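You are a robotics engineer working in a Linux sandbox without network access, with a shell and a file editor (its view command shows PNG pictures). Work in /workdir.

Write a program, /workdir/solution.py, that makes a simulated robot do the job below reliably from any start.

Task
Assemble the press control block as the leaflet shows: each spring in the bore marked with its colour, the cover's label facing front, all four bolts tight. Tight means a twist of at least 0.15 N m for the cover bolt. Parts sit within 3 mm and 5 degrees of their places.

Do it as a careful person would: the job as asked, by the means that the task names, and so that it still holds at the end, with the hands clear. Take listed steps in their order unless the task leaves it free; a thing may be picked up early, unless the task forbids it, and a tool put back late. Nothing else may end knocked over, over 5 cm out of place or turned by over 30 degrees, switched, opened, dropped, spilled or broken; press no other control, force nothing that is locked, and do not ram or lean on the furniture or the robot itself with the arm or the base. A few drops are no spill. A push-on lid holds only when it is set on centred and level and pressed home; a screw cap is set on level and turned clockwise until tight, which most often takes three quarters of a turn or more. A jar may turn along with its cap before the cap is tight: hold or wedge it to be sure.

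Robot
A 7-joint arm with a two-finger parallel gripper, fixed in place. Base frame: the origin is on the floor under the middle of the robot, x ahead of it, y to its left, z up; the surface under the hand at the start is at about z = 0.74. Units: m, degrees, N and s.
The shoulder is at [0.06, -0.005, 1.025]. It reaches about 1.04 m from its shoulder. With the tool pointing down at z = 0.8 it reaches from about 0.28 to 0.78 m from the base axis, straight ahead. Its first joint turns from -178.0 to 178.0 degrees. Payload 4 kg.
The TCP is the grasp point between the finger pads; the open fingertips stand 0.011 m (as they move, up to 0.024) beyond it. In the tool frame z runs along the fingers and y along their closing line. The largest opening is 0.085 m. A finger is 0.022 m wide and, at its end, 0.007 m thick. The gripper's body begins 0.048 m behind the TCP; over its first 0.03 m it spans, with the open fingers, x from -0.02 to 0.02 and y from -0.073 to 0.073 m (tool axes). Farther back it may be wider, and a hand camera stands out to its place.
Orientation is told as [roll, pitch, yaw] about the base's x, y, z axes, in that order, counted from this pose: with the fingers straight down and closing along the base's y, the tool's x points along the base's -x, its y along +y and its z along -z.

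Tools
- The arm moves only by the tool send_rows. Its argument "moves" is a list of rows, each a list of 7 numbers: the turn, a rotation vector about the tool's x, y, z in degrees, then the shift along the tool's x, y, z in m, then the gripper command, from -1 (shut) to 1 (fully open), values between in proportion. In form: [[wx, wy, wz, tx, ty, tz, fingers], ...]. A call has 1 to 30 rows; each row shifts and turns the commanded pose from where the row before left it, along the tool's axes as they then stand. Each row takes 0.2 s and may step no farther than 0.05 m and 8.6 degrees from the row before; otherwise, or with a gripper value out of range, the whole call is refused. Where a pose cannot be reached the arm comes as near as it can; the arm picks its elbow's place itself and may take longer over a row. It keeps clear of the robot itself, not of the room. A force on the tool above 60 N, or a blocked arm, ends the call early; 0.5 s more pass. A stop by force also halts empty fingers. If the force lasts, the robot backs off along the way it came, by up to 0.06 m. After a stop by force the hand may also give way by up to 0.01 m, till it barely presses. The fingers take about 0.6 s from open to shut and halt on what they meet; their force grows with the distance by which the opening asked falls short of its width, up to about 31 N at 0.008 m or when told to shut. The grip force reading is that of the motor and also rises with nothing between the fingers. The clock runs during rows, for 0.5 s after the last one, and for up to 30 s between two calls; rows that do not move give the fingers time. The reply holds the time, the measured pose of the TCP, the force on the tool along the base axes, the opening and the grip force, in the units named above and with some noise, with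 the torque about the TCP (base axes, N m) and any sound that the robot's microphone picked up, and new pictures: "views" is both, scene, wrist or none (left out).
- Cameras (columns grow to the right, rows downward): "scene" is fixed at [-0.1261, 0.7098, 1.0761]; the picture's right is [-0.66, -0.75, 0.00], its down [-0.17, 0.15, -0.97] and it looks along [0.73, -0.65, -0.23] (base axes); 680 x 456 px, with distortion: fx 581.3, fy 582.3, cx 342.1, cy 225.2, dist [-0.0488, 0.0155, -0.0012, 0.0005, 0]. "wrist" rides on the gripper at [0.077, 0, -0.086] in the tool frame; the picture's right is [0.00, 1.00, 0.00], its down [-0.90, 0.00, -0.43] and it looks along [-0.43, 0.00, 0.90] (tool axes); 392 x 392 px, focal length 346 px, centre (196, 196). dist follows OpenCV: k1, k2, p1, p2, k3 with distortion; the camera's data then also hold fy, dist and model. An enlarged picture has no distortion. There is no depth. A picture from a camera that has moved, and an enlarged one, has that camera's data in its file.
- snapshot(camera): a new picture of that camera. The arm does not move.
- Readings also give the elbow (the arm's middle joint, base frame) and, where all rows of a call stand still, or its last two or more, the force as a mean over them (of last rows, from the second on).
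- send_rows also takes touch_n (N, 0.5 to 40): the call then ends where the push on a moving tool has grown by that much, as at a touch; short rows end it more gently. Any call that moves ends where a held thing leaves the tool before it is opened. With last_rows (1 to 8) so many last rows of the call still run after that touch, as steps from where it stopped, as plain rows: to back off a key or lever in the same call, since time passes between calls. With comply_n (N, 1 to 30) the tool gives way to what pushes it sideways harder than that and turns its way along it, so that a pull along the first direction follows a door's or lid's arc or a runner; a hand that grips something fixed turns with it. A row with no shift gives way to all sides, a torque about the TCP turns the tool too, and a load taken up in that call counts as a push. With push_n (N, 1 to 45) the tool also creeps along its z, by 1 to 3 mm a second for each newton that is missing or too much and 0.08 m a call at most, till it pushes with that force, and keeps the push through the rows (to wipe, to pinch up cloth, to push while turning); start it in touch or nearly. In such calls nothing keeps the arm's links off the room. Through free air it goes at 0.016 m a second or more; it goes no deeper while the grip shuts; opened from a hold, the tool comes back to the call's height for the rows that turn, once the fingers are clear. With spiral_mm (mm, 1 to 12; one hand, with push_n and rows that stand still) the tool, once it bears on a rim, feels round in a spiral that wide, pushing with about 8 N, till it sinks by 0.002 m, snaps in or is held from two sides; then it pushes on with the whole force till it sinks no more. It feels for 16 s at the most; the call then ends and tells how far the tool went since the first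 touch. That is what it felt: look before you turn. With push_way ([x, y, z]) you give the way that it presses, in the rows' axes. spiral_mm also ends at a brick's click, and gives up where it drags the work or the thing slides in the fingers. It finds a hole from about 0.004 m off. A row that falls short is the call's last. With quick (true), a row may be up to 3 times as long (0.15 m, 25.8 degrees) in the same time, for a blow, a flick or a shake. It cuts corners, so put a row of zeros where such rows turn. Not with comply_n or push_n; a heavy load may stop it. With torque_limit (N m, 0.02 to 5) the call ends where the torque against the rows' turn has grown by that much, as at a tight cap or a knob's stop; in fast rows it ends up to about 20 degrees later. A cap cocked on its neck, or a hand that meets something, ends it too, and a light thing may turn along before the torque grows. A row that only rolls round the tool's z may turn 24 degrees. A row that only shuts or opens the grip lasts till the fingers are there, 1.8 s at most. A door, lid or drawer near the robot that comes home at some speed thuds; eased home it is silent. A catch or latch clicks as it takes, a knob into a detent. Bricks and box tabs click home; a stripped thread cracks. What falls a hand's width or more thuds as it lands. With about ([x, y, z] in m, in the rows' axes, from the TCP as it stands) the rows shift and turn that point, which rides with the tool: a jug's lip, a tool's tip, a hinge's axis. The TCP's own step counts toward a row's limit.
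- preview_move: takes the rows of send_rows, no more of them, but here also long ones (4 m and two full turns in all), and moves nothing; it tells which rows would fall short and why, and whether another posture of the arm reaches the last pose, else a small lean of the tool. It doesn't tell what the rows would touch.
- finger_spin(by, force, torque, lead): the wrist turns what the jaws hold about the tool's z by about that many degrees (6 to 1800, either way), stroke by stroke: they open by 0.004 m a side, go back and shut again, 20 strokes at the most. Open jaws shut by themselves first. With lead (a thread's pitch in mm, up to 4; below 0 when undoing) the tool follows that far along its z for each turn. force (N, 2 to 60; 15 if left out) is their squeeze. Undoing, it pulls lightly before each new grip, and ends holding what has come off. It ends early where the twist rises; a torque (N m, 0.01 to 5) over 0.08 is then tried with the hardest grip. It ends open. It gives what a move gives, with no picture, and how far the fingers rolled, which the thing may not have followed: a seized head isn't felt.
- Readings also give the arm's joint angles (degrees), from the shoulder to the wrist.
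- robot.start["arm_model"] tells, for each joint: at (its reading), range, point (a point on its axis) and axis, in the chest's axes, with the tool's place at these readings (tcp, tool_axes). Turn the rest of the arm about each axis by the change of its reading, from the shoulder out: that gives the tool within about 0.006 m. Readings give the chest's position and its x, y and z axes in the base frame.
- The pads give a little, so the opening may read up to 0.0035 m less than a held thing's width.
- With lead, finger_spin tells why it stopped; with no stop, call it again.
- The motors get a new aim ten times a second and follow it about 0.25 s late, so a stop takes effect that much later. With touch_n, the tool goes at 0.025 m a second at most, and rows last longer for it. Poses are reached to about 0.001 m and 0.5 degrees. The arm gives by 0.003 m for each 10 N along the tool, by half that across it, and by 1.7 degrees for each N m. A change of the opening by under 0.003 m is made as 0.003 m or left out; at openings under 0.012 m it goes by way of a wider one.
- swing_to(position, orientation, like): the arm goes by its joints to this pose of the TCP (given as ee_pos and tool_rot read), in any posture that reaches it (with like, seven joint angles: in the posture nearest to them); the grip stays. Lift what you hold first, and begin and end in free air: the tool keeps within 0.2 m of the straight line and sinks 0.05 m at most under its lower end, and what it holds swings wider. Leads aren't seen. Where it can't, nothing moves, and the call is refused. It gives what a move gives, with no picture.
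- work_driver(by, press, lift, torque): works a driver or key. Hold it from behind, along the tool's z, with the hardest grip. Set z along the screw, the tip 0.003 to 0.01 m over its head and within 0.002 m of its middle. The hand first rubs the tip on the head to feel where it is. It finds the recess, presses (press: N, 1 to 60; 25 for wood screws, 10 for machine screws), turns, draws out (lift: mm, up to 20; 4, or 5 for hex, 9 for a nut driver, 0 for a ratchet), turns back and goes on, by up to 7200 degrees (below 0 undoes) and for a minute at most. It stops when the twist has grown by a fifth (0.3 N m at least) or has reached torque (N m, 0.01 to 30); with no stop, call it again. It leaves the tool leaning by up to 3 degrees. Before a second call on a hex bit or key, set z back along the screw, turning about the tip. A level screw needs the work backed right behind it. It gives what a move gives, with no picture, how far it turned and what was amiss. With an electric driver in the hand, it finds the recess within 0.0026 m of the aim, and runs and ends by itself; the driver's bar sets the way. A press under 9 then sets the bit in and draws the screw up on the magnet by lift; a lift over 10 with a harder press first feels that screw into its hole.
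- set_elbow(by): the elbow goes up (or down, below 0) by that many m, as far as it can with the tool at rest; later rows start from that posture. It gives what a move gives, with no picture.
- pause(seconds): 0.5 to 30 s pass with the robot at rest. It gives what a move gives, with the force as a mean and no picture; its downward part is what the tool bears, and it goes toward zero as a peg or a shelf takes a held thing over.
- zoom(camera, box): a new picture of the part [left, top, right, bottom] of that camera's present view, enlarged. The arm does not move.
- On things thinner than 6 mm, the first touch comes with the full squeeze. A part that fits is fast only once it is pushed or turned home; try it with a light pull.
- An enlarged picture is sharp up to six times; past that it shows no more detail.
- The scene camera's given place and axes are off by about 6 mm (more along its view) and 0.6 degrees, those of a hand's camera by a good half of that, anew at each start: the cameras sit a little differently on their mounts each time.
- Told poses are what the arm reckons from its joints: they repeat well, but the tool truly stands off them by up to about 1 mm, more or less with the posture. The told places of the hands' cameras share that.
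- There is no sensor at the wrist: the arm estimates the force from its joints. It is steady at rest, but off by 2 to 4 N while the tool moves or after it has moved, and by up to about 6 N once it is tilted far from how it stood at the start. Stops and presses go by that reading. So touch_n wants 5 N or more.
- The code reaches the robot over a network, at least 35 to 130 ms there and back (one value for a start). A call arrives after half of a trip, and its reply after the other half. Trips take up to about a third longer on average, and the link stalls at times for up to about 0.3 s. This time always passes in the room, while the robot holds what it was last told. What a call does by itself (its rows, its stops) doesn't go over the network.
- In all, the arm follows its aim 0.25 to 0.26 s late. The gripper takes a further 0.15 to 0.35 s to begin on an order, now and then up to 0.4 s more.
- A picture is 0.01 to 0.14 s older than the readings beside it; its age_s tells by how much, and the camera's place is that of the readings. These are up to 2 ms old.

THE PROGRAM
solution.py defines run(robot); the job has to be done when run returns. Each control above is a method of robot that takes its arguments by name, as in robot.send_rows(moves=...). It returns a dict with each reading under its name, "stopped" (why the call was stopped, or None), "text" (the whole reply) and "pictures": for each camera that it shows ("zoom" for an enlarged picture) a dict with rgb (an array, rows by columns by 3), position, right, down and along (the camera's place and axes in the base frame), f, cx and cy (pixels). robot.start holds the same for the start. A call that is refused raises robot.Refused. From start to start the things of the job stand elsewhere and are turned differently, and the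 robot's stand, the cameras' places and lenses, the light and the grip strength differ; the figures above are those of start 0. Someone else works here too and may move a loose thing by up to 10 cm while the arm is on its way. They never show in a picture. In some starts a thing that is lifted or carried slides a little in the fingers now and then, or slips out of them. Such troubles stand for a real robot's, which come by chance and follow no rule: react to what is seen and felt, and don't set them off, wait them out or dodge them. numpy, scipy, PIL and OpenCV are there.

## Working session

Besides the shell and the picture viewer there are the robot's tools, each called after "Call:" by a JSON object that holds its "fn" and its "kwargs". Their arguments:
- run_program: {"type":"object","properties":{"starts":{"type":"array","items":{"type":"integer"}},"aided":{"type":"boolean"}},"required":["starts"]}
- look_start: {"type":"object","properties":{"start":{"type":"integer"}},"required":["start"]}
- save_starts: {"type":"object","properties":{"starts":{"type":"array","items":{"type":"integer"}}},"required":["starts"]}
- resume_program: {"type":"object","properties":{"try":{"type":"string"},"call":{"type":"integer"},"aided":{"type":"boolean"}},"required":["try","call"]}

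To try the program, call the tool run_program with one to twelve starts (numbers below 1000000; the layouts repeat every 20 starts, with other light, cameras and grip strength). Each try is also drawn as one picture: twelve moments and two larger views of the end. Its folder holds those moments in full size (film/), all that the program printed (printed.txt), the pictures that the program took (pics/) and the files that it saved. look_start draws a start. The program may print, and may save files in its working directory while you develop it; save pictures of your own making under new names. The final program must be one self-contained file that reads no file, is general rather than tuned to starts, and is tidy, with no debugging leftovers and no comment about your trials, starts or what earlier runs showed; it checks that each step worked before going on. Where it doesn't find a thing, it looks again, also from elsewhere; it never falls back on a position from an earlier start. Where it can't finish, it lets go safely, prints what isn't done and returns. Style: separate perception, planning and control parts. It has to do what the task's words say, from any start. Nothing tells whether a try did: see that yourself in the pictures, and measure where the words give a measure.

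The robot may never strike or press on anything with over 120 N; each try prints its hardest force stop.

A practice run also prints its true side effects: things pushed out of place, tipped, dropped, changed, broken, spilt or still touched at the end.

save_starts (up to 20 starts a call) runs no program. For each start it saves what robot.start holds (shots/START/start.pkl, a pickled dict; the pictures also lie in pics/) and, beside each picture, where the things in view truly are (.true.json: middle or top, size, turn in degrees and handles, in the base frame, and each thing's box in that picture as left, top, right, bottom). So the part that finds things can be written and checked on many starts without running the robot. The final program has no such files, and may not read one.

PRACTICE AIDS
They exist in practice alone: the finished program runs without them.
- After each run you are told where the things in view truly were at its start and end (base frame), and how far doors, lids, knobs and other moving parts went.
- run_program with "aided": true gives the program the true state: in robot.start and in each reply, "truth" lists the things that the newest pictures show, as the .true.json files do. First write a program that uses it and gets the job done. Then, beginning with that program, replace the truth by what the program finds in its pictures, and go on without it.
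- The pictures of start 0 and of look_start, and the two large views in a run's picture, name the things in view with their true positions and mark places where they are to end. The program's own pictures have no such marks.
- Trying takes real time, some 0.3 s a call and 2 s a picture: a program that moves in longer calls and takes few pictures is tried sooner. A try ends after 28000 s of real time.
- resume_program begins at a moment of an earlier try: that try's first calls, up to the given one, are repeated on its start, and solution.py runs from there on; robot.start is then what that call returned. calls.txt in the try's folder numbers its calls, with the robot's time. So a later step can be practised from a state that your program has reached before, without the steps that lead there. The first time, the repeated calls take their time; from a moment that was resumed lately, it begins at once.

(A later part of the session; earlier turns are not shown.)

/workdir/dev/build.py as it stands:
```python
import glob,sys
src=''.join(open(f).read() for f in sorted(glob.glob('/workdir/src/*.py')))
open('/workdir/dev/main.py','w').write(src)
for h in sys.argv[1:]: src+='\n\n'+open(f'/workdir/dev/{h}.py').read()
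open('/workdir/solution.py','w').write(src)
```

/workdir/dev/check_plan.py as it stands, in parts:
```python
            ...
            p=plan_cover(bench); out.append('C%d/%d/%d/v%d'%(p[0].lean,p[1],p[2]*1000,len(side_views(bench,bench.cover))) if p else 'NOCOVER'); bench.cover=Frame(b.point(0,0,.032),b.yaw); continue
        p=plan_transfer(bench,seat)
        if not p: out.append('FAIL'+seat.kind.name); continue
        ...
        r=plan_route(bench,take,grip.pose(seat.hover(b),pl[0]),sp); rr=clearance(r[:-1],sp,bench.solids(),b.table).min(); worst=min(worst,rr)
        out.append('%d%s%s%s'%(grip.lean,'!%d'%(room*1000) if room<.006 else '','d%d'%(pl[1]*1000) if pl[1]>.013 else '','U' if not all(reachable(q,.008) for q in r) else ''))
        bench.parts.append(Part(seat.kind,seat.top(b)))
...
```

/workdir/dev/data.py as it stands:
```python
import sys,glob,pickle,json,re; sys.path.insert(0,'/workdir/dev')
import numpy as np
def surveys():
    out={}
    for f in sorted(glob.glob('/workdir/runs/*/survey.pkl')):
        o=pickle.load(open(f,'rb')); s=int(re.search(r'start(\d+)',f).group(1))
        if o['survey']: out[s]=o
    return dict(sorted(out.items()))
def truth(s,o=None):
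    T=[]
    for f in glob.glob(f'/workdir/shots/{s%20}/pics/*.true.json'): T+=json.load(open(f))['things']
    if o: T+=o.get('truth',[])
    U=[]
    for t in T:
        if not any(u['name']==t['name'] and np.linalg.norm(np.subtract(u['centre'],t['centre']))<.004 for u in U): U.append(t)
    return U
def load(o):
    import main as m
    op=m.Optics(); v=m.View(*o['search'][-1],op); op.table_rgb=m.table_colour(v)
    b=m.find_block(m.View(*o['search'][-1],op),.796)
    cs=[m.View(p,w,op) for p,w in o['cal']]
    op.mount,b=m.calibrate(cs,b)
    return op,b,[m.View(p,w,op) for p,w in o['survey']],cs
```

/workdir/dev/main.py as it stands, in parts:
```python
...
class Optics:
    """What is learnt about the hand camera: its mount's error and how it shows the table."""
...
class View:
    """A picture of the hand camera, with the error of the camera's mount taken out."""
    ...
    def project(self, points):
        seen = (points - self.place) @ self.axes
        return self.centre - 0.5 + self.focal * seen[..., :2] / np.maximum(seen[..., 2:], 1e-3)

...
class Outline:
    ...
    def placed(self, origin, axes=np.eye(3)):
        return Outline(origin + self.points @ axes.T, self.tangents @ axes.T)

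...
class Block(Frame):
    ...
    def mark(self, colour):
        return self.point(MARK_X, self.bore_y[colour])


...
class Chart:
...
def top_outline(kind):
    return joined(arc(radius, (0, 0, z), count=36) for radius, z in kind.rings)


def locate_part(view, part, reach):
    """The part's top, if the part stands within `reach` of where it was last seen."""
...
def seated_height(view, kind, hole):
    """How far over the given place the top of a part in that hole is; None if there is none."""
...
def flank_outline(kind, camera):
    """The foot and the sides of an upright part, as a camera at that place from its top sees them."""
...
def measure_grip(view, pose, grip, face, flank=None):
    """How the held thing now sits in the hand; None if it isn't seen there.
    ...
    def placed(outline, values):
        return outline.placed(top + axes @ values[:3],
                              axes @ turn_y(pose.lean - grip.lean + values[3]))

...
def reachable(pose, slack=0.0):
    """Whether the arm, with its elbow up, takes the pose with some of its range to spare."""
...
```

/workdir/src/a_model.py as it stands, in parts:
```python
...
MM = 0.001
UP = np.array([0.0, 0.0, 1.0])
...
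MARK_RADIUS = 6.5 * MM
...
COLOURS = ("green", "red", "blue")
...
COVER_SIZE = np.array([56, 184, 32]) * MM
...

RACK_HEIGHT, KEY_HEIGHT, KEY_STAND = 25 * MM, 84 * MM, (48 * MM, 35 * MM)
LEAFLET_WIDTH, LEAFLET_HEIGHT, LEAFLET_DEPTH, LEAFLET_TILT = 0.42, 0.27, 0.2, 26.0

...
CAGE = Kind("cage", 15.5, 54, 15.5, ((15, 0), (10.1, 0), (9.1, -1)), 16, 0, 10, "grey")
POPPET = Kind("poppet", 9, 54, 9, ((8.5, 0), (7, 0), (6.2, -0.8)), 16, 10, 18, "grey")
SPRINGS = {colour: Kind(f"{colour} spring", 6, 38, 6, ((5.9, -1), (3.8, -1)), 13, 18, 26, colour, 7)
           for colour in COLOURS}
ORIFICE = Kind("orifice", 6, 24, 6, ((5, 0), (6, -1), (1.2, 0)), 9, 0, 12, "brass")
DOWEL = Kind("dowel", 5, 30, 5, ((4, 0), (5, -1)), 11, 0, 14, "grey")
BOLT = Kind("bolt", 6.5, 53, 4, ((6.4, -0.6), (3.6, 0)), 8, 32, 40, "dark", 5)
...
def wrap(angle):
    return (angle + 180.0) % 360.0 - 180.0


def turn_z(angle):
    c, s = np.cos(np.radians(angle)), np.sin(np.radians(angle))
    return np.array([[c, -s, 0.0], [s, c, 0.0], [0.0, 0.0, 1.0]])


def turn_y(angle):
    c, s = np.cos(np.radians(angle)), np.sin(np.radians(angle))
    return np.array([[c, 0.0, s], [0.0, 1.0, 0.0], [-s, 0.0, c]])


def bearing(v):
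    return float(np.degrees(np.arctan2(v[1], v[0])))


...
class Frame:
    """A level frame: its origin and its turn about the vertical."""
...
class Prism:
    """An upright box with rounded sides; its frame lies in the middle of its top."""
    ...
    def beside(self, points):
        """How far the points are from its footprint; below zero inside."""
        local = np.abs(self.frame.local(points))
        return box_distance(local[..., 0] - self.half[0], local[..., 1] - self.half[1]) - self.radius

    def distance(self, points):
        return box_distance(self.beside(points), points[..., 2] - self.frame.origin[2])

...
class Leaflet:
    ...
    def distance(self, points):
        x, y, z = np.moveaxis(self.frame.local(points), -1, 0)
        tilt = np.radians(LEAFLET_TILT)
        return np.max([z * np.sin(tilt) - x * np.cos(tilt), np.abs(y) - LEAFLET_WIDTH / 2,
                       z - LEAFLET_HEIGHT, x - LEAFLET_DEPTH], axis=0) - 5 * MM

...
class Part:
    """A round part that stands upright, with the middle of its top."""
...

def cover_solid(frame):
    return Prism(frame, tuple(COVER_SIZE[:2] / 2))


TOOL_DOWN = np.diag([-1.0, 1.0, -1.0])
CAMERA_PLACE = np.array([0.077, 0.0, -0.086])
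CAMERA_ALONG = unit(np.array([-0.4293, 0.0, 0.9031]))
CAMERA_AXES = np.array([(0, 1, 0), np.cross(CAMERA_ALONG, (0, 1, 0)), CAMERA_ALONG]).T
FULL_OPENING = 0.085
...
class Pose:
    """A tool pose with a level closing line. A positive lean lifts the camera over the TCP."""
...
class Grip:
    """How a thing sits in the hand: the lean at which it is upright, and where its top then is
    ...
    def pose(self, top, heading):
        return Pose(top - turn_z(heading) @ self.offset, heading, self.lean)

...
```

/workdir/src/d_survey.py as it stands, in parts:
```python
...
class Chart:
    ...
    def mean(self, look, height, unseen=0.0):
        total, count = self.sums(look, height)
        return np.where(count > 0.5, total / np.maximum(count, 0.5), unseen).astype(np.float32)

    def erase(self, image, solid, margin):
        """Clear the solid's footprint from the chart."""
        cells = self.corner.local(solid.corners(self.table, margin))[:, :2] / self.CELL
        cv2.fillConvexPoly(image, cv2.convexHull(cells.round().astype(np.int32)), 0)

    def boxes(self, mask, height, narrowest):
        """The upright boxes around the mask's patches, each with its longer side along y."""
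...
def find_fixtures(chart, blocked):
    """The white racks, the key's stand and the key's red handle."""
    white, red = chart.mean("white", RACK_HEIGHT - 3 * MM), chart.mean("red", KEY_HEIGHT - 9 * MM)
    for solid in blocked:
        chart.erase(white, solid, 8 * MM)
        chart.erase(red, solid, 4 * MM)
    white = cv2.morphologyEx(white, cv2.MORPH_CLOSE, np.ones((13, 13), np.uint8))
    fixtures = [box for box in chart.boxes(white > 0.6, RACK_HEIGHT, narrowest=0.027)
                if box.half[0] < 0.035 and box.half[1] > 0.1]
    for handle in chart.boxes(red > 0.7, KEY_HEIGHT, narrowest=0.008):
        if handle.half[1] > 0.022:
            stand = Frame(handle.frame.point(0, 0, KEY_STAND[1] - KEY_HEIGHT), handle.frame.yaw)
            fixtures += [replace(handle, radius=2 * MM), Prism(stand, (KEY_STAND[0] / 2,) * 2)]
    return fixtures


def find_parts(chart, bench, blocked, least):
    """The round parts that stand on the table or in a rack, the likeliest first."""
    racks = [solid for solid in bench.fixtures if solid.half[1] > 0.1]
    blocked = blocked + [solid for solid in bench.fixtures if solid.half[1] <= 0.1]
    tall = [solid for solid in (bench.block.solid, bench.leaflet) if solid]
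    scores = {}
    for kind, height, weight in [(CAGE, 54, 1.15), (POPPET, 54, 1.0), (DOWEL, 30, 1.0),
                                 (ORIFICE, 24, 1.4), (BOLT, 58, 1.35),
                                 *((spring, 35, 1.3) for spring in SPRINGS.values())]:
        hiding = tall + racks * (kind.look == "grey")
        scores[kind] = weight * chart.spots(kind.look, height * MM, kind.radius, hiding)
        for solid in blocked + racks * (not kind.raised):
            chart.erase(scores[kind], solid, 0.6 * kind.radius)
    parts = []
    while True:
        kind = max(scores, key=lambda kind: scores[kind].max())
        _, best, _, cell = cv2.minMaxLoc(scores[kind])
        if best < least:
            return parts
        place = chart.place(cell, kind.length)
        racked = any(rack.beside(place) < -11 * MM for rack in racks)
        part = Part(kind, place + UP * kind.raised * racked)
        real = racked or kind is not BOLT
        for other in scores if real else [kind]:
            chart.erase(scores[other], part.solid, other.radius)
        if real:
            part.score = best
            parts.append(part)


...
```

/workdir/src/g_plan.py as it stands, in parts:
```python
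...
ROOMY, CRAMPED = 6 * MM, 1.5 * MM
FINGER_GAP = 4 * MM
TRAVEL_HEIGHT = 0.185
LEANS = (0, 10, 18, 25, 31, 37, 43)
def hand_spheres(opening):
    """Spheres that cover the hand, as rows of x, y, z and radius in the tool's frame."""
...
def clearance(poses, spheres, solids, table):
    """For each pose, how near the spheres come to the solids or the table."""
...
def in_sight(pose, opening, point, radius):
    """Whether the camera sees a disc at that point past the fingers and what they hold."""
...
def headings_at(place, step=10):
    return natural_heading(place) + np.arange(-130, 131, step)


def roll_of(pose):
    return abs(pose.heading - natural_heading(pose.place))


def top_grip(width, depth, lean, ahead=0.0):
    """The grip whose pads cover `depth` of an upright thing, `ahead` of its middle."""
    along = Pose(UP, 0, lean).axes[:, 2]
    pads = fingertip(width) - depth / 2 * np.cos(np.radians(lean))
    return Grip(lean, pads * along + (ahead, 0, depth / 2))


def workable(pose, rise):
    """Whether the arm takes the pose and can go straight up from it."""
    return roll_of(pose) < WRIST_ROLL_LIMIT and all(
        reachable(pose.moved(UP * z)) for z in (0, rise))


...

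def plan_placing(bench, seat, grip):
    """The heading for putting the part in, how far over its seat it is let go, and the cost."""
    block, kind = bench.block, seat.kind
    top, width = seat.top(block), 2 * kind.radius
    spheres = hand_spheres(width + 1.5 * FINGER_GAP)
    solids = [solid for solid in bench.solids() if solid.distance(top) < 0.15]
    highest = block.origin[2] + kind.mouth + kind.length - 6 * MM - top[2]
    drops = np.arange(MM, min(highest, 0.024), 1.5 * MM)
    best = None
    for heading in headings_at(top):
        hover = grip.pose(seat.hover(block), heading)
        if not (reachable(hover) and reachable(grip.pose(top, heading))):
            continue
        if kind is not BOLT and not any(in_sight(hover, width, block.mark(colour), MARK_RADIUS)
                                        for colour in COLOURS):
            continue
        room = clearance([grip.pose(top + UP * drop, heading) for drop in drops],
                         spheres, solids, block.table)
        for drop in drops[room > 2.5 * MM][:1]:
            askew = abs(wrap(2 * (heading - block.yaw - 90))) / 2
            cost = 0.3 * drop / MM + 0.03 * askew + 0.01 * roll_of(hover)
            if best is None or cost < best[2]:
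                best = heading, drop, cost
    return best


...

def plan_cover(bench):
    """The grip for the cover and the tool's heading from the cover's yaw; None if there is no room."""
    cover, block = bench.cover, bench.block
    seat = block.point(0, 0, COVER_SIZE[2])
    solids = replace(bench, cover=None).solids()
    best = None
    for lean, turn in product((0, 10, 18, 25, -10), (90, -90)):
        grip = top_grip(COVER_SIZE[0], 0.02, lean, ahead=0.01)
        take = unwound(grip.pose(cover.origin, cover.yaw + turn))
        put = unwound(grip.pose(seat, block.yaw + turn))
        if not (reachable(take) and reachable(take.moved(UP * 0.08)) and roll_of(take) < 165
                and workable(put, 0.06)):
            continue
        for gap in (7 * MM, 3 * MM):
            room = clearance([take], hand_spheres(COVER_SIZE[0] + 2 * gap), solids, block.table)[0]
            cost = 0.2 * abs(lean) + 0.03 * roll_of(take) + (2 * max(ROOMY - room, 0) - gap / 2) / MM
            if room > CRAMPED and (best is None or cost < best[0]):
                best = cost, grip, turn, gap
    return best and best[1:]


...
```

View /workdir/dev/t.png

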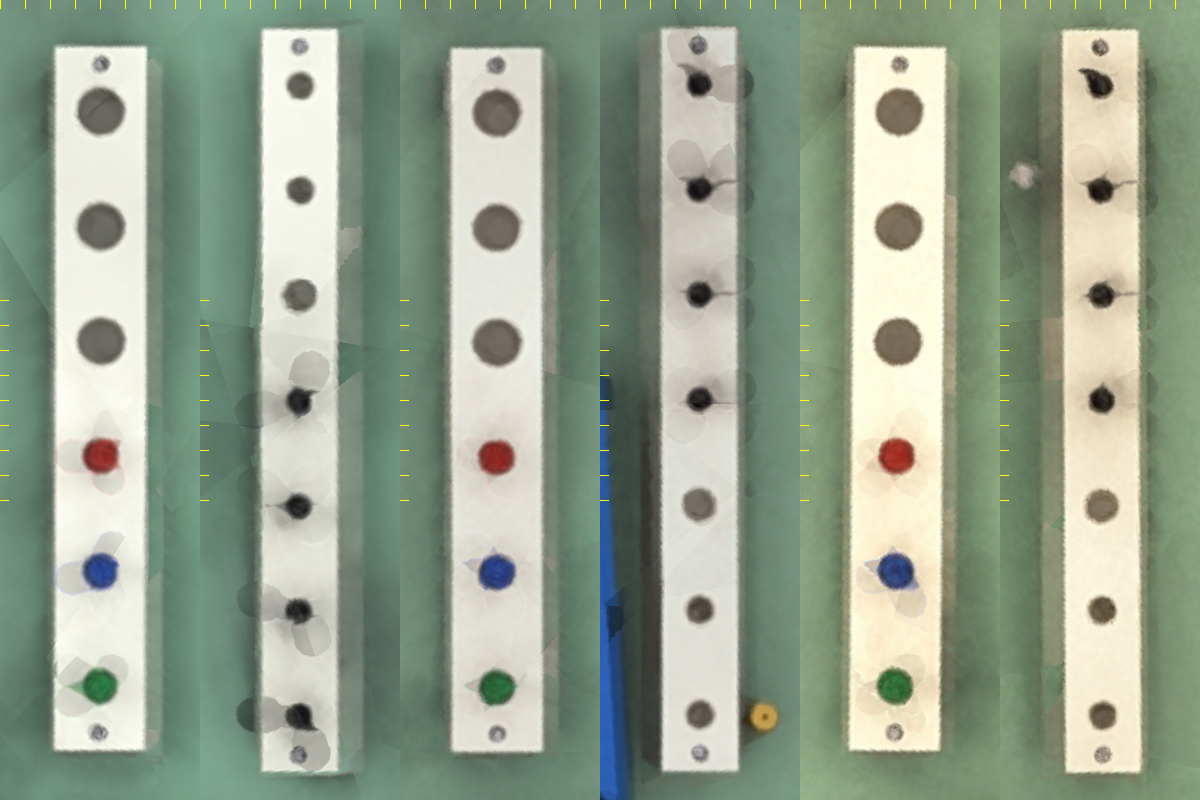

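```bash
cd /workdir; python3 - <<'E'
s=open('src/a_model.py').read()
s=s.replace("RACK_HEIGHT, KEY_HEIGHT, KEY_STAND = 25 * MM, 84 * MM, (48 * MM, 35 * MM)\n",
"RACK_SIZES = np.array([(37, 281, 18.5), (31, 297, 24.5)]) * MM\nKEY_HEIGHT, KEY_STAND_SIZE = 84 * MM, np.array([37, 41, 34]) * MM\n")
s=s.replace('''def cover_solid(frame):
    return Prism(frame, tuple(COVER_SIZE[:2] / 2))
''','''def cover_solid(frame):
    return Prism(frame, tuple(COVER_SIZE[:2] / 2))


def standing_box(frame, size, table):
    """A box of that size that stands on the table under the frame."""
    return Prism(Frame(np.r_[frame.origin[:2], table + size[2]], frame.yaw), tuple(size[:2] / 2))
''')
open('src/a_model.py','w').write(s)
s=open('src/d_survey.py').read()
a=s.index('    white, red = chart.mean("white"'); b=s.index('def find_parts')
s=s[:a]+'''    height = RACK_SIZES[:, 2].mean()
    white, red = chart.mean("white", height), chart.mean("red", KEY_HEIGHT - 9 * MM)
    for solid in blocked:
        chart.erase(white, solid, 8 * MM)
        chart.erase(red, solid, 4 * MM)
    white = cv2.morphologyEx(white, cv2.MORPH_CLOSE, np.ones((13, 13), np.uint8))
    fixtures = []
    for box in chart.boxes(white > 0.6, height, narrowest=0.027):
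        if box.half[0] < 0.035 and box.half[1] > 0.1:
            size = min(RACK_SIZES, key=lambda size: abs(size[1] - 2 * box.half[1]))
            if abs(size[1] - 2 * box.half[1]) > 7 * MM:
                size = np.r_[2 * np.array(box.half), RACK_SIZES[:, 2].max()]
            fixtures.append(standing_box(box.frame, size, chart.table))
    for handle in chart.boxes(red > 0.7, KEY_HEIGHT, narrowest=0.008):
        if handle.half[1] > 0.022:
            fixtures += [replace(handle, radius=MM),
                         standing_box(handle.frame, KEY_STAND_SIZE, chart.table)]
    return fixtures


'''+s[b:]
s=s.replace("rack.beside(place) < -11 * MM","rack.beside(place) < -10 * MM")
open('src/d_survey.py','w').write(s)

s=open('src/g_plan.py').read()
a=s.index('def plan_placing'); b=s.index('def plan_cover')
s=s[:a]+'''def cramp_cost(room):
    return (2 * np.maximum(ROOMY - room, 0) + 0.1 * np.maximum(0.02 - room, 0)) / MM


def plan_placing(bench, seat, grip):
    """The heading for putting the part in, how far over its seat it is let go, and the cost."""
    block, kind = bench.block, seat.kind
    top, width = seat.top(block), 2 * kind.radius
    spheres = hand_spheres(width + 2 * RELEASE_GAP)
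    solids = [solid for solid in bench.solids() if solid.distance(top) < 0.13]
    highest = block.origin[2] + kind.mouth + kind.length - LEAST_ENTRY - top[2]
    drops = np.linspace(MM, min(highest, 0.024), 8)
    best = None
    for heading in headings_at(top):
        hover = grip.pose(seat.hover(block), heading)
        if not (reachable(hover) and reachable(grip.pose(top, heading))):
            continue
        if kind is not BOLT and not any(in_sight(hover, width, block.mark(colour), MARK_RADIUS)
                                        for colour in COLOURS):
            continue
        room = clearance([grip.pose(top + UP * drop, heading) for drop in drops],
                         spheres, solids, block.table)
        askew = abs(wrap(2 * (heading - block.yaw - 90))) / 2
        costs = ((0.3 * drops + 1.5 * np.maximum(2.5 * MM - room, 0)) / MM
                 + 0.03 * askew + 0.01 * roll_of(hover))
        for drop, cost in zip(drops[room > MM], costs[room > MM]):
            if best is None or cost < best[2]:
                best = heading, drop, cost
    return best


def grasps_of(bench, part):
    """For each grip that has room at the part: its cost, its best heading and the grip."""
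    kind, width = part.kind, 2 * part.kind.radius
    others = replace(bench, parts=[other for other in bench.parts if other is not part])
    solids = [solid for solid in others.solids() if solid.distance(part.top) < 0.2]
    spheres = hand_spheres(width + 2 * FINGER_GAP)
    for aheads in ((0,), (4 * MM, -4 * MM, 7 * MM, -7 * MM)):
        roomy = False
        for lean, ahead in product(LEANS, aheads):
            grip = top_grip(width, kind.grip_depth, lean, ahead)
            poses = [grip.pose(part.top, heading) for heading in headings_at(part.top)]
            poses = [pose for pose in poses if workable(pose, 0.07)]
            if not poses:
                continue
            room = clearance(poses, spheres, solids, bench.block.table)
            costs = (cramp_cost(room) + [0.015 * roll_of(pose) for pose in poses]
                     + 0.12 * lean + 0.5 * abs(ahead) / MM)
            best = np.argmin(costs)
            roomy |= room[best] > ROOMY and lean >= 18
            if room[best] > CRAMPED:
                yield costs[best], poses[best].heading, grip
        if roomy:
            return


def plan_transfer(bench, seat, parts):
    """The one of these parts that is best taken for the seat, its grasp's heading and the grip."""
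    grasps = sorted(((*grasp, part) for part in parts for grasp in grasps_of(bench, part)),
                    key=lambda grasp: grasp[0])
    placings, least, best = {}, np.inf, None
    for cost, heading, grip, part in grasps:
        if cost + 1 > least:
            break
        key = (grip.lean, *grip.offset)
        if key not in placings:
            placings[key] = plan_placing(bench, seat, grip)
        if placings[key] and cost + placings[key][2] < least:
            least, best = cost + placings[key][2], (part, heading, grip)
    return best


'''+s[b:]
s=s.replace("FINGER_GAP = 4 * MM\n","FINGER_GAP, RELEASE_GAP = 4 * MM, 3 * MM\nLEAST_ENTRY = 5 * MM\n")
open('src/g_plan.py','w').write(s)
s=open('dev/check_plan.py').read()
s=s.replace("p=plan_transfer(bench,seat)","p=plan_transfer(bench,seat,[q for q in bench.parts if q.kind is seat.kind and b.solid.beside(q.top)>0])")
s=s.replace("out.append('%d%s%s%s'%(grip.lean,","out.append('%d%s%s%s%s'%(grip.lean,(lambda a:'a%d'%round(a*1000) if abs(a)>.001 else '')(grip.offset[0]-top_grip(w,seat.kind.grip_depth,grip.lean).offset[0]),")
open('dev/check_plan.py','w').write(s)
E
python3 dev/build.py; cd dev; python3 check_survey.py | cut -c1-200;  (python3 check_plan.py 0 1 2 3 4 5 6 7 8 9 > /tmp/a.txt &  python3 check_plan.py 10 11 12 13 14 15 16 17 18 19 > /tmp/b.txt; wait); cat /tmp/a.txt /tmp/b.txt
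```

```text
0 3.5s e2.1 bo0.69 ca0.9 do0.79 po0.91 ri1 sp0.88 ([0.18, 0.13], 0) [37, 31] 4 25 [(EXTRA, bolt, [0.029, 0.416], 0.37), (EXTRA, dowel, [-0.022, -0.397], 0.35), (EXTRA, dowel, [0.065, -0.391], 0.34), (
1 2.8s e2.7 bo0.72 ca0.8 do0.82 po0.87 ri1 sp0.84 ([0.16, -0.04], -13) [37, 31] 4 16 []
2 3.1s e1.9 bo0.72 ca0.98 do0.78 po0.88 ri1 sp0.87 ([0.22, 0.03], -16) [37, 31] 4 16 []
3 2.9s e4.0 bo0.62 ca0.9 do0.6 po0.84 ri0.97 sp0.81 ([0.22, -0.08], -6) [37, 31] 4 16 []
4 2.3s e2.0 bo0.69 ca0.93 do0.67 po0.84 ri0.61 sp0.84 ([0.23, 0.06], -6) [37, 31] 4 18 [(EXTRA, bolt, [0.03, 0.413], 0.32), (EXTRA, bolt, [0.031, 0.372], 0.3)]
5 2.7s e3.0 bo0.7 ca0.9 do0.77 po0.9 ri1 sp0.84 ([0.18, 0.02], 12) [37, 31] 4 18 [(EXTRA, bolt, [0.03, 0.416], 0.42), (EXTRA, poppet, [0.041, -0.472], 0.32)]
6 2.5s e3.1 bo0.67 ca0.87 do0.69 po0.88 ri0.9 sp0.79 ([0.19, 0.11], 10) [37, 31] 4 16 []
7 3.0s e1.2 bo0.69 ca0.91 do0.73 po0.88 ri0.84 sp0.83 ([0.18, 0.13], 8) [37, 31] 4 17 [(EXTRA, bolt, [0.032, 0.415], 0.36)]
8 2.6s e3.2 bo0.5 ca0.88 do0.7 po0.84 ri0.71 sp0.82 ([0.09, -0.12], -4) [37, 31] 4 17 [(EXTRA, dowel, [0.164, 0.317], 0.37)]
9 2.9s e1.7 bo0.72 ca0.97 do0.77 po0.81 ri1 sp0.82 ([0.22, -0.01], -16) [37, 31] 4 16 []
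10 2.9s e2.1 bo0.74 ca0.9 do0.66 po0.82 ri0.75 sp0.82 ([0.19, 0.09], 4) [37, 31] 4 16 []
11 2.9s e1.2 bo0.75 ca0.89 do0.84 po0.88 ri0.97 sp0.84 ([0.2, 0.09], -2) [37, 31] 4 17 [(EXTRA, bolt, [0.032, 0.415], 0.32)]
12 3.2s e1.6 bo0.72 ca0.96 do0.69 po0.85 ri1 sp0.85 ([0.2, 0.1], -10) [37, 31] 4 16 []
13 2.9s e2.1 bo0.79 ca0.85 do0.66 po0.8 ri1 sp0.83 ([0.19, 0.04], -10) [37, 31] 4 16 []
14 2.9s e2.6 bo0.66 ca0.93 do0.76 po0.85 ri0.72 sp0.86 ([0.21, -0.09], 0) [37, 31] 4 17 [(EXTRA, bolt, [0.032, 0.371], 0.31)]
15 2.5s e3.1 bo0.6 ca0.9 do0.74 po0.87 ri0.82 sp0.79 ([0.22, 0.14], -16) [37, 31] 4 16 []
16 2.5s e2.2 bo0.68 ca0.83 do0.8 po0.89 ri0.87 sp0.84 ([0.2, -0.15], 17) [37, 31] 4 16 []
17 3.1s e1.9 bo0.72 ca0.93 do0.8 po0.84 ri1 sp0.81 ([0.2, 0.07], -13) [37, 31] 4 17 [(EXTRA, dowel, [-0.277, 0.347], 0.31)]
18 2.9s e2.3 bo0.64 ca0.89 do0.76 po0.86 ri0.81 sp0.81 ([0.23, -0.12], 19) [37, 31] 4 17 [(EXTRA, red spring, [-0.061, -0.438], 0.3)]
19 2.9s e1.7 bo0.53 ca0.87 do0.48 po0.87 ri0.82 sp0.85 ([0.23, 0.02], 6) [37, 31] 4 19 [(EXTRA, bolt, [0.027, 0.418], 0.42), (EXTRA, dowel, [0.065, -0.391], 0.4), (EXTRA, dowel, [0.065, -0.436], 0.39)
0 4s 30 0 0 10 0 0 10d14 0 0 0 10 0 0 C0/90/7/v22 0 0 0 0
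1 3s 29 0 0 0 0 0 31d14 0 0 0 10 0 0 C0/90/7/v23 0 0 0 0
2 4s 30 0 0 10 0 0 10d14 0 0 0 0 10 18 C0/90/7/v19 0 0 10 10
3 4s 30 0 0 18 0 10d14 18d14 0 0 0 10 0 0 C0/90/7/v19 0 0 0 0
4 4s 31 0 10 31d14 0 0 0 0 10 0 10 0 10 C0/-90/7/v21 0 0 0 10
5 5s 30 0 0 10 0 18d14 31d14 0 0 0 10 0 0a-7 C0/90/7/v20 0 0 0 0
6 4s 30 0 0 0 0 0 18d14 0 0 0 10 0 10 C0/-90/7/v21 0 0 0 0
7 3s 30 0 0 0 0 0 0 0 0 0 10a7!4 0 0 C0/90/7/v19 0 0 0 0
8 3s 26 0 0 18 0 0 25d14 0 0 0 10 0 0 C0/90/7/v22 0 0 0 0
9 3s 30 0 0 10 0 0 31d14 0 0 0 10 0 25 C0/90/7/v18 0 10 10 10
10 3s 30 0 0 10 0 0 10d14 0 0 0 10 0 0 C0/90/7/v19 0 0 0 0
11 4s 30 0 0 0 0 0 25d14 0 0 0 10 0 0 C0/-90/7/v18 0 0 0 0
12 5s 30 0 18 25 0 0 0 0 0 0 18 0 0a-4 C0/90/7/v28 0 0 0 0
13 4s 29 0 0 18 0 0 0 0 0 0 10 0 0 C0/-90/7/v21 0 0 10 10
14 4s 30 0 0 10 0 10d14 37d14 0 0 0 10 0 0 C0/90/7/v20 0 0 0 0
15 4s 30 0 0 18 0 0 0 0 0 0 10 0 10 C0/-90/7/v18 0 0 0 0
16 4s 31 0 0 0 0 0 31d14 0 10 10 10 0 0 C0/90/7/v27 0 0 0 0
17 4s 30 0 0 0 0 0 18d14 0 0 0 10 0 10 C0/90/7/v21 0 0 0 0
18 3s 30 0 10 25 0 0 10d14 0 0 0 10 0 0 C0/90/7/v23 0 0 0 10
19 3s 30 0 0 0 0 0 18d14 0 0 0 0 10 0a7!3 C0/90/7/v23 0 10 10 10
```

```bash
cd /workdir
ls runs; python3 - <<'E'
import pickle,glob
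for f in sorted(glob.glob('/workdir/runs/*/log.pkl')):
    L=pickle.load(open(f,'rb'))
    print(f,len(L), type(L))
    if '011' in f or '006' in f or '008' in f or '010' in f:
        print([ (e['tag'] if isinstance(e,dict) else e[0]) for e in L])
e=L[0]
print(e.keys() if isinstance(e,dict) else type(e))
E
sed -n 1,80p dev/xlib.py
```

```text
002_start1
003_start0
004_start0
005_start0
006_start0
007_start0
008_start0
009_start0
010_start0
011_start0
012_start0
013_start0
014_start0
015_start0
016_start0
016_start1
016_start19
017_start2
017_start3
017_start4
017_start5
017_start6
017_start7
017_start8
017_start9
018_start10
018_start11
018_start12
018_start13
018_start14
018_start15
018_start16
018_start17
018_start18
018_start8
/workdir/runs/005_start0/log.pkl 48 <class 'list'>
/workdir/runs/006_start0/log.pkl 12 <class 'list'>
['cage0_pre', 'cage0_hand', 'cage0_hover', 'cage0_done', 'cage1_pre', 'cage1_hand', 'cage1_hover', 'cage1_done', 'cage2_pre', 'cage2_hand', 'cage2_hover', 'cage2_done']
/workdir/runs/008_start0/log.pkl 29 <class 'list'>
['', 'pop_pre', 'pop_hand', 'pop_hover', 'pop_done', 'green_pre', 'green_hand', 'green_hover', 'green_done', 'red_pre', 'red_hand', 'red_hover', 'red_done', 'blue pop_pre', 'blue pop_hand', 'blue pop_hover', 'blue pop_done', 'brass_pre', 'brass_hand', 'brass_hover', 'brass_done', 'dowel0_pre', 'dowel0_hand', 'dowel0_hover', 'dowel0_done', 'dowel1_pre', 'dowel1_hand', 'dowel1_hover', 'dowel1_done']
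/workdir/runs/010_start0/log.pkl 24 <class 'list'>
['', 'brass_pre', 'brass_hand', 'brass_hover', 'brass_done', 'dowel0_pre', 'dowel0_hand', 'dowel0_hover', 'dowel0_done', 'dowel1_pre', 'dowel1_hand', 'dowel1_hover', 'dowel1_done', 'cover_pre', 'cover_hand', 'cover_hover', 'cover_hover', 'cover_done', 'bolt_pre', 'bolt_hand', 'bolt_hover', 'spun', 'spun', 'spun']
/workdir/runs/011_start0/log.pkl 12 <class 'list'>
['', 'cover_pre', 'cover_hand', 'cover_hover', 'cover_hover', 'cover_done', 'bolt_pre', 'bolt_hand', 'bolt_hover', 'spun', 'spun', 'spun']
/workdir/runs/015_start0/log.pkl 9 <class 'list'>
dict_keys(['tag', 'pic', 'p', 'R', 'q', 'w', 'truth'])
import numpy as np, time, cv2, pickle
from scipy.spatial.transform import Rotation as Rot
R0=np.diag([-1.,1,-1])
def rpy2R(a): return Rot.from_euler('xyz',a,degrees=True).as_matrix()@R0
def R2rpy(R): return Rot.from_matrix(R@R0).as_euler('xyz',degrees=True)
def toolR(yaw,tilt=0): return rpy2R([0,tilt,yaw])
CAM=np.array([0.077,0,-0.086])
class X:
    def __init__(s,robot):
        s.r=robot; s.g=1.; s.upd(robot.start); s.log=[]; s.t0=time.time()
    def upd(s,r):
        s.last=r; s.p=np.array(r['ee_pos']); s.R=rpy2R(r['tool_rot']); return r
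    def brief(s,tag=''):
        r=s.last; print(tag,'t',r['time'],'real %.0f'%(time.time()-s.t0),r['ee_pos'],r['tool_rot'],'F',r['ft_force'],'w',r['grip_width'],r['gripper_force'],'q',r['joint angles'],r['stopped'])
    def rows(s,p,R,step=0.045,n=1):
        rv=Rot.from_matrix(s.R.T@R).as_rotvec(degrees=True); d=np.array(p)-s.p
        n=max(n,int(np.ceil(max(np.linalg.norm(rv)/8.4,np.linalg.norm(d)/step))))
        out=[];Rc=s.R.copy()
        for i in range(n):
            out.append([*(rv/n),*(Rc.T@d/n),s.g]); Rc=Rc@Rot.from_rotvec(rv/n,degrees=True).as_matrix()
        return [[float(v) for v in r] for r in out]
    def go(s,p,R=None,step=0.045,**k):
        R=s.R if R is None else R
        rows=s.rows(p,R,step)
        for i in range(0,len(rows),30): s.upd(s.r.send_rows(moves=rows[i:i+30],**k))
        return s.last
    def swing(s,p,R,like=None):
        k={} if like is None else dict(like=like)
        return s.upd(s.r.swing_to(position=[float(v) for v in p],orientation=[float(v) for v in R2rpy(R)],**k))
    def grip(s,w):
        s.g=float(np.clip(w/0.0425-1,-1,1)); return s.upd(s.r.send_rows(moves=[[0,0,0,0,0,0,s.g]]))
    def snap(s,tag='',cam='wrist',box=None):
        r=s.r.snapshot(camera=cam) if box is None else s.r.zoom(camera=cam,box=[float(v) for v in box])
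        pic=list(r['pictures'].values())[0]
        s.log.append(dict(tag=tag,pic=pic,p=s.p.copy(),R=s.R.copy(),q=s.last['joint angles'],w=s.last['grip_width'],truth=r.get('truth')))
        return pic
    def mosaic(s,name,box=(0,0,392,392),n=2,cam='wrist'):
        l,t,r,b=box; w=(r-l)/n; h=(b-t)/n
        rows=[np.hstack([s.snap(name,cam,[l+j*w,t+i*h,l+(j+1)*w,t+(i+1)*h])['rgb'] for j in range(n)]) for i in range(n)]
        cv2.imwrite(name+'.png',np.vstack(rows)[...,::-1])
    def save(s): pickle.dump(s.log,open('log.pkl','wb'))
def proj(pic,P):
    d=np.asarray(P)-pic['position']; z=d@pic['along']
    return np.stack([pic['f']*(d@pic['right'])/z+pic['cx'],pic['f']*(d@pic['down'])/z+pic['cy']],-1)
def wrap(a): return (a+180)%360-180
def az(p): return np.degrees(np.arctan2(p[1],p[0]-0.06))
def tip(w): return np.interp(w,[0,.02,.04,.06,.085],[.024,.0235,.0215,.018,.011])
class Y(X):
    def __init__(s,robot):
        super().__init__(robot)
        q=robot.start['joint angles']; yaw=robot.start['tool_rot'][2]
        rel=wrap(yaw-az(s.p)-180)
        if abs(rel-q[6])>180: rel+=360*np.sign(q[6])
        s.psi=az(s.p)+rel+180; s.tau=robot.start["tool_rot"][1]
    def to(s,p,psi=None,tau=None,step=0.048,**k):
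        p=np.array(p,float)
        psi=s.psi if psi is None else az(p)+180+wrap(psi-az(p)-180); tau=s.tau if tau is None else tau
        n=max(1,int(np.ceil(max(np.hypot(psi-s.psi,tau-s.tau)/7.8,np.linalg.norm(p-s.p)/step))))
        rows=[];pc,Rc=s.p,s.R
        for i in range(1,n+1):
            t=i/n;pn=s.p+(p-s.p)*t;Rn=toolR(s.psi+(psi-s.psi)*t,s.tau+(tau-s.tau)*t)
            rows.append([float(v) for v in (*Rot.from_matrix(Rc.T@Rn).as_rotvec(degrees=True),*(Rc.T@(pn-pc)),s.g)]);pc,Rc=pn,Rn
        for i in range(0,n,30): s.upd(s.r.send_rows(moves=rows[i:i+30],**k))
        s.psi,s.tau=psi,tau
        return s.last
    def box(s,P,half):
        R=s.R; c=s.p+R@CAM; pic=dict(position=c,right=R[:,1],down=R@[-.903,0,-.4293],along=R@[-.4293,0,.903],f=345.5,cx=196,cy=196)
        u=proj(pic,P); h=min(196,max(33,345.5*half/((np.array(P)-c)@pic['along'])))
        u=np.clip(u,h,392-h); return [u[0]-h,u[1]-h,u[0]+h,u[1]+h]
    def zoom(s,tag,P,half): return s.snap(tag,box=s.box(P,half))
class Z(Y):
    """tracks the commanded pose"""
    def __init__(s,robot):
        super().__init__(robot); s.cp=s.p.copy(); s.cR=s.R.copy(); s.g=float(np.clip(s.last['grip_width']/0.0425-1,-1,1))
        if s.last['gripper_force']>10: s.g=-1.
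    def to(s,p,psi=None,tau=None,step=0.048,still=0,**k):
        p=np.array(p,float)
        psi=s.psi if psi is None else az(p)+180+wrap(psi-az(p)-180); tau=s.tau if tau is None else tau
        n=max(1,int(np.ceil(max(np.hypot(psi-s.psi,tau-s.tau)/7.8,np.linalg.norm(p-s.cp)/step))))
        rows=[];pc,Rc=s.cp,s.cR
```

```bash
cd /workdir/dev; cat > check_close.py <<'E'
from data import *; import main; from main import *; import time
def tr(*w,**v): print('   ',*w,{k:np.round(x,2).tolist() for k,x in v.items()})
main.trace=tr
op=Optics(np.array([0.26,1.95,7.7,0.5,-1.8,-0.8])*1e-3); op.table_rgb=load(surveys()[0])[0].table_rgb
K={'cage':CAGE,'pop':POPPET,'green':SPRINGS['green'],'red':SPRINGS['red'],'blue':SPRINGS['blue'],'brass':ORIFICE,'dowel':DOWEL,'bolt':BOLT}
NAME={'cage':'valve cage','pop':'hollow poppet','dowel':'dowel pin','brass':'brass orifice','bolt':'cover bolt',**{c:f'{c} poppet spring' for c in COLOURS}}
tiles=[]
def show(v,ol):
    im=cv2.resize(v.rgb,(300,300)).astype(np.uint8).copy(); k=300/len(v.rgb)
    for q in (v.project(ol.points)+.5)*k: cv2.circle(im,(int(q[0]),int(q[1])),0,(255,255,0),-1)
    tiles.append(im)
for f in ('006','008','010'):
  for e in pickle.load(open(f'/workdir/runs/{f}_start0/log.pkl','rb')):
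    tag=e['tag']; key=next((k for k in K if tag.startswith(k)),None)
    if not key or not e['truth'] or tag.startswith('cage1') or tag.startswith('red') or (f=='008' and key in('brass','dowel')): continue
    kind=K[key]; v=View(e['pic'],e['w'],op)
    T=[t for t in e['truth'] if t['name']==NAME[key]]
    if not T: print(tag,'no truth'); continue
    t=min(T,key=lambda t:np.linalg.norm(v.project(np.array(t['centre']))-len(v.rgb)/2) if not tag.endswith('hand') else np.linalg.norm(t['centre']-e['p']))
    top=np.array(t['centre'])+UP*kind.length/2
    print(tag,np.round(top,4),t['tilt'],len(v.rgb),round(v.focal))
    t0=time.time()
    if tag.endswith('pre'):
        r=locate_part(v,Part(kind,top+(.003,-.002,0)),.009); show(v,top_outline(kind).placed(r if r is not None else top))
    elif tag.endswith('done'):
        r=seated_height(v,kind,top-UP*.003); show(v,top_outline(kind).placed(top+UP*((r or 0)-.003)))
    elif tag.endswith('hand'):
        h=bearing(e['R'][:,1])-90; al=e['R'][:,2]@turn_z(h); pose=Pose(e['p'],h,np.degrees(np.arctan2(-al[0],-al[2])))
        g=Grip(pose.lean,(top-pose.place)@turn_z(h)+(.0005,0,0))
        fl=flank_outline(kind,(v.place-top)@turn_z(h))
        r=measure_grip(v,pose,g,top_outline(kind),fl)
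        if r: show(v,(top_outline(kind)+fl).placed(r.top(pose),turn_z(h)@turn_y(pose.lean-r.lean)))
    print('    %.1fs'%(time.time()-t0))
while len(tiles)%6: tiles.append(0*tiles[0])
cv2.imwrite('t.png',np.vstack([np.hstack(tiles[i:i+6]) for i in range(0,len(tiles),6)])[...,::-1])
E
python3 check_close.py | paste -s -d' ' | sed 's/s \([a-z]\)/s\n\1/g' | cut -c1-220
```

```text
cage0_pre [0.359 0.377 0.794] 0 392 955Traceback (most recent call last):
  File "/workdir/dev/check_close.py", line 24, in <module>
    r=locate_part(v,Part(kind,top+(.003,-.002,0)),.009); show(v,top_outline(kind).placed(r if r is not None else top))
  File "/workdir/dev/main.py", line 819, in locate_part
    trace("locate", kind.name, share=share, moved=(top - part.top) / MM, painted=painted)
    ~~~~~^^^^^^^^^^^^^^^^^^^^^^^^^^^^^^^^^^^^^^^^^^^^^^^^^^^^^^^^^^^^^^^^^^^^^^^^^^^^^^^^
  File "/workdir/dev/check_close.py", line 2, in tr
    def tr(*w,**v): print('   ',*w,{k:np.round(x,2).tolist() for k,x in v.items()})
                                      ~~~~~~~~^^^^^
    return _wrapfunc(a, 'round', decimals=decimals, out=out)
    return _wrapit(obj, method, *args, **kwds)
    result = getattr(arr, method)(*args, **kwds)
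numpy._core._exceptions._UFuncOutputCastingError: Cannot cast ufunc 'multiply' output from dtype('float64') to dtype('bool') with casting rule 'same_kind'
```

View /workdir/dev/t.png

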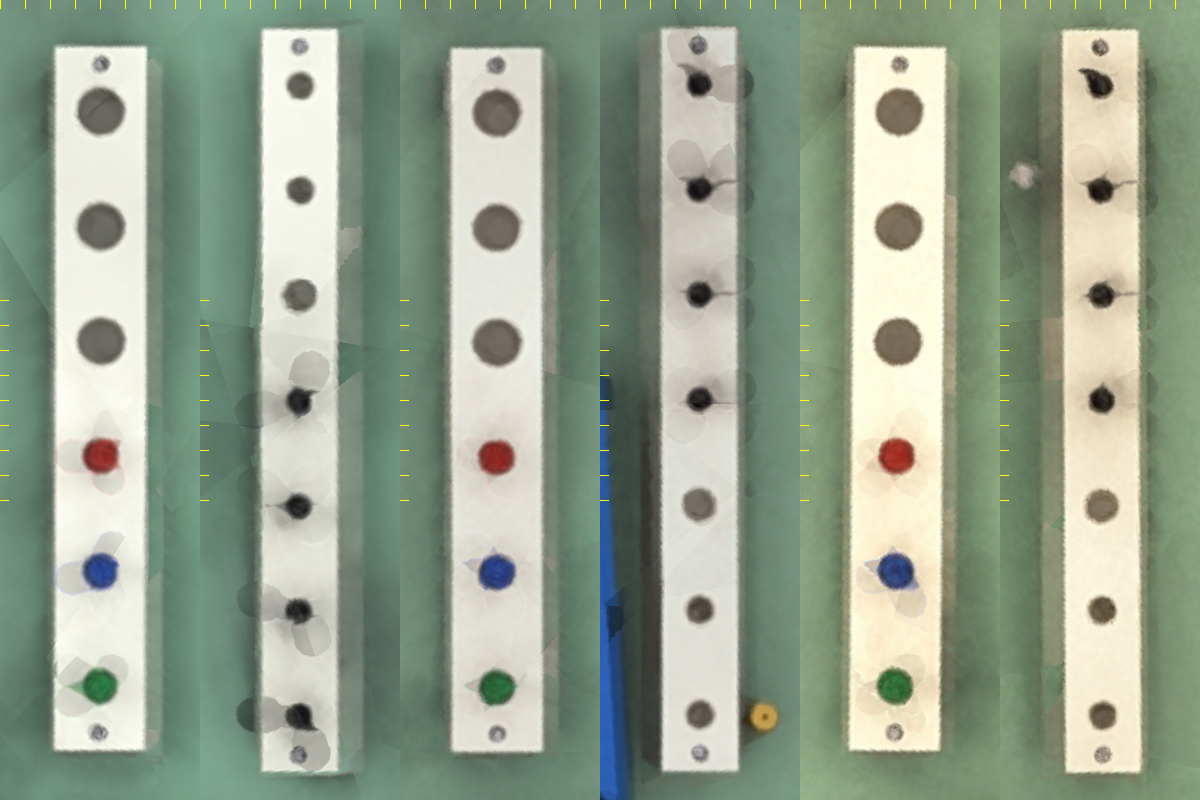

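```bash
cd /workdir/dev; sed -i 's/np.round(x,2).tolist()/np.round(np.array(x,float),2).tolist()/' check_close.py; python3 check_close.py | paste -s -d' ' | sed 's/s \([a-z]\)/s\n\1/g' | cut -c1-220
```

```text
cage0_pre [0.359 0.377 0.794] 0 392 955     locate cage {'share': 0.84, 'moved': [-2.47, 1.67, 0.0], 'painted': 1.0}     0.1s
cage0_hand [0.359 0.377 0.894] 0 392 772     grip {'first': 0.79, 'share': 0.79, 'shift': [-1.03, 0.54, 0.05], 'tilt': -0.71}     0.1s
cage0_hover [0.579 0.206 0.859] 0 392 631     0.0s
cage0_done [0.58  0.206 0.806] 0 392 701     seated cage {'share': 0.81, 'shift': [0.15, -0.7, 3.0]}     0.0s
cage2_pre [0.682 0.334 0.794] 0 392 953     locate cage {'share': 0.85, 'moved': [-2.5, 1.37, 0.0], 'painted': 1.0}     0.1s
cage2_hand [0.682 0.333 0.892] 1 392 771     grip {'first': 0.83, 'share': 0.83, 'shift': [0.14, 0.16, 0.24], 'tilt': -1.31}     0.0s
cage2_hover [0.58  0.096 0.86 ] 0 392 633     0.0s
cage2_done [0.58  0.094 0.806] 0 392 697     seated cage {'share': 0.81, 'shift': [-0.53, -0.59, 3.47]}     0.0s
pop_pre [0.68  0.412 0.794] 0 392 1261     locate poppet {'share': 0.67, 'moved': [-3.12, 1.84, 0.0], 'painted': 1.0}     0.2s
pop_hand [0.68  0.412 0.874] 1 392 1127     grip {'first': 0.28, 'share': 0.28, 'shift': [-0.94, 0.69, 0.04], 'tilt': -1.13}     0.7s
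pop_hover [0.58  0.094 0.868] 1 392 824     0.0s
pop_done [0.58  0.094 0.814] 0 392 914     seated poppet {'share': 0.74, 'shift': [0.3, -0.79, 6.24]}     0.1s
green_pre [0.605 0.335 0.785] 0 392 1224     locate green spring {'share': 0.86, 'moved': [-2.72, 1.63, 0.0], 'painted': 1.0}     0.1s
green_hand [0.605 0.335 0.865] 1 392 1094     grip {'first': 0.68, 'share': 0.79, 'shift': [1.62, 0.87, -5.25], 'tilt': 0.51}     0.5s
green_hover [0.581 0.207 0.86 ] 1 392 764     0.0s
green_done [0.58  0.207 0.822] 0 392 896     seated green spring {'share': 0.65, 'shift': [0.21, -0.54, 2.89]}     0.0s
blue pop_pre [0.605 0.381 0.785] 0 392 1226     locate blue spring {'share': 0.85, 'moved': [-2.84, 1.38, 0.0], 'painted': 1.0}     0.1s
blue pop_hand [0.605 0.381 0.865] 1 392 1095     grip {'first': 0.72, 'share': 0.72, 'shift': [-1.42, 0.84, 1.34], 'tilt': -0.64}     0.5s
blue pop_hover [0.581 0.094 0.86 ] 1 392 764     0.0s
blue pop_done [0.58  0.094 0.822] 0 392 897     seated blue spring {'share': 0.67, 'shift': [0.5, -0.43, 2.54]}     0.0s
brass_pre [0.513 0.109 0.764] 0 392 1180     locate orifice {'share': 0.94, 'moved': [-3.03, 1.63, 0.0], 'painted': 1.0}     0.2s
brass_hand [0.513 0.109 0.844] 0 392 1061     grip {'first': 0.8, 'share': 0.8, 'shift': [-0.44, 0.88, -0.15], 'tilt': 0.02}     0.0s
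brass_hover [0.596 0.122 0.827] 0 392 707     0.0s
brass_done [0.596 0.122 0.808] 0 392 881     seated orifice {'share': 0.93, 'shift': [0.6, -0.0, 2.53]}     0.0s
dowel0_pre [ 0.711 -0.098  0.77 ] 0 392 1205     locate dowel {'share': 1.0, 'moved': [-2.88, 1.35, 0.0], 'painted': 1.0}     0.1s
dowel0_hand [ 0.711 -0.098  0.851] 1 392 1072     grip {'first': 0.66, 'share': 0.66, 'shift': [-0.15, 0.33, -0.66], 'tilt': -0.06}     0.4s
dowel0_hover [0.596 0.178 0.833] 1 392 732     0.0s
dowel0_done [0.596 0.178 0.81 ] 0 392 936     seated dowel {'share': 0.92, 'shift': [0.32, -0.41, 3.51]}     0.0s
dowel1_pre [0.717 0.024 0.77 ] 0 392 1205     locate dowel {'share': 0.96, 'moved': [-2.76, 1.65, 0.0], 'painted': 1.0}     0.1s
dowel1_hand [0.717 0.024 0.849] 0 392 1072     grip {'first': 0.75, 'share': 0.75, 'shift': [0.4, 0.78, -0.19], 'tilt': 0.27}     0.4s
dowel1_hover [0.564 0.122 0.833] 0 392 731     0.0s
dowel1_done [0.564 0.122 0.81 ] 0 392 940     seated dowel {'share': 0.93, 'shift': [0.16, -0.11, 3.21]}     0.0s
bolt_pre [ 0.625  -0.16    0.7975] 0 392 1268     locate bolt {'share': 0.69, 'moved': [-3.29, 1.45, 0.0], 'painted': 1.0}     0.1s
bolt_hand [ 0.625  -0.16    0.8785] 1 392 1165     grip {'first': 0.21, 'share': 0.21, 'shift': [1.09, -1.05, -0.26], 'tilt': 0.44}     0.5s
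bolt_hover [0.605  0.233  0.8905] 23 392 839     0.0s
```

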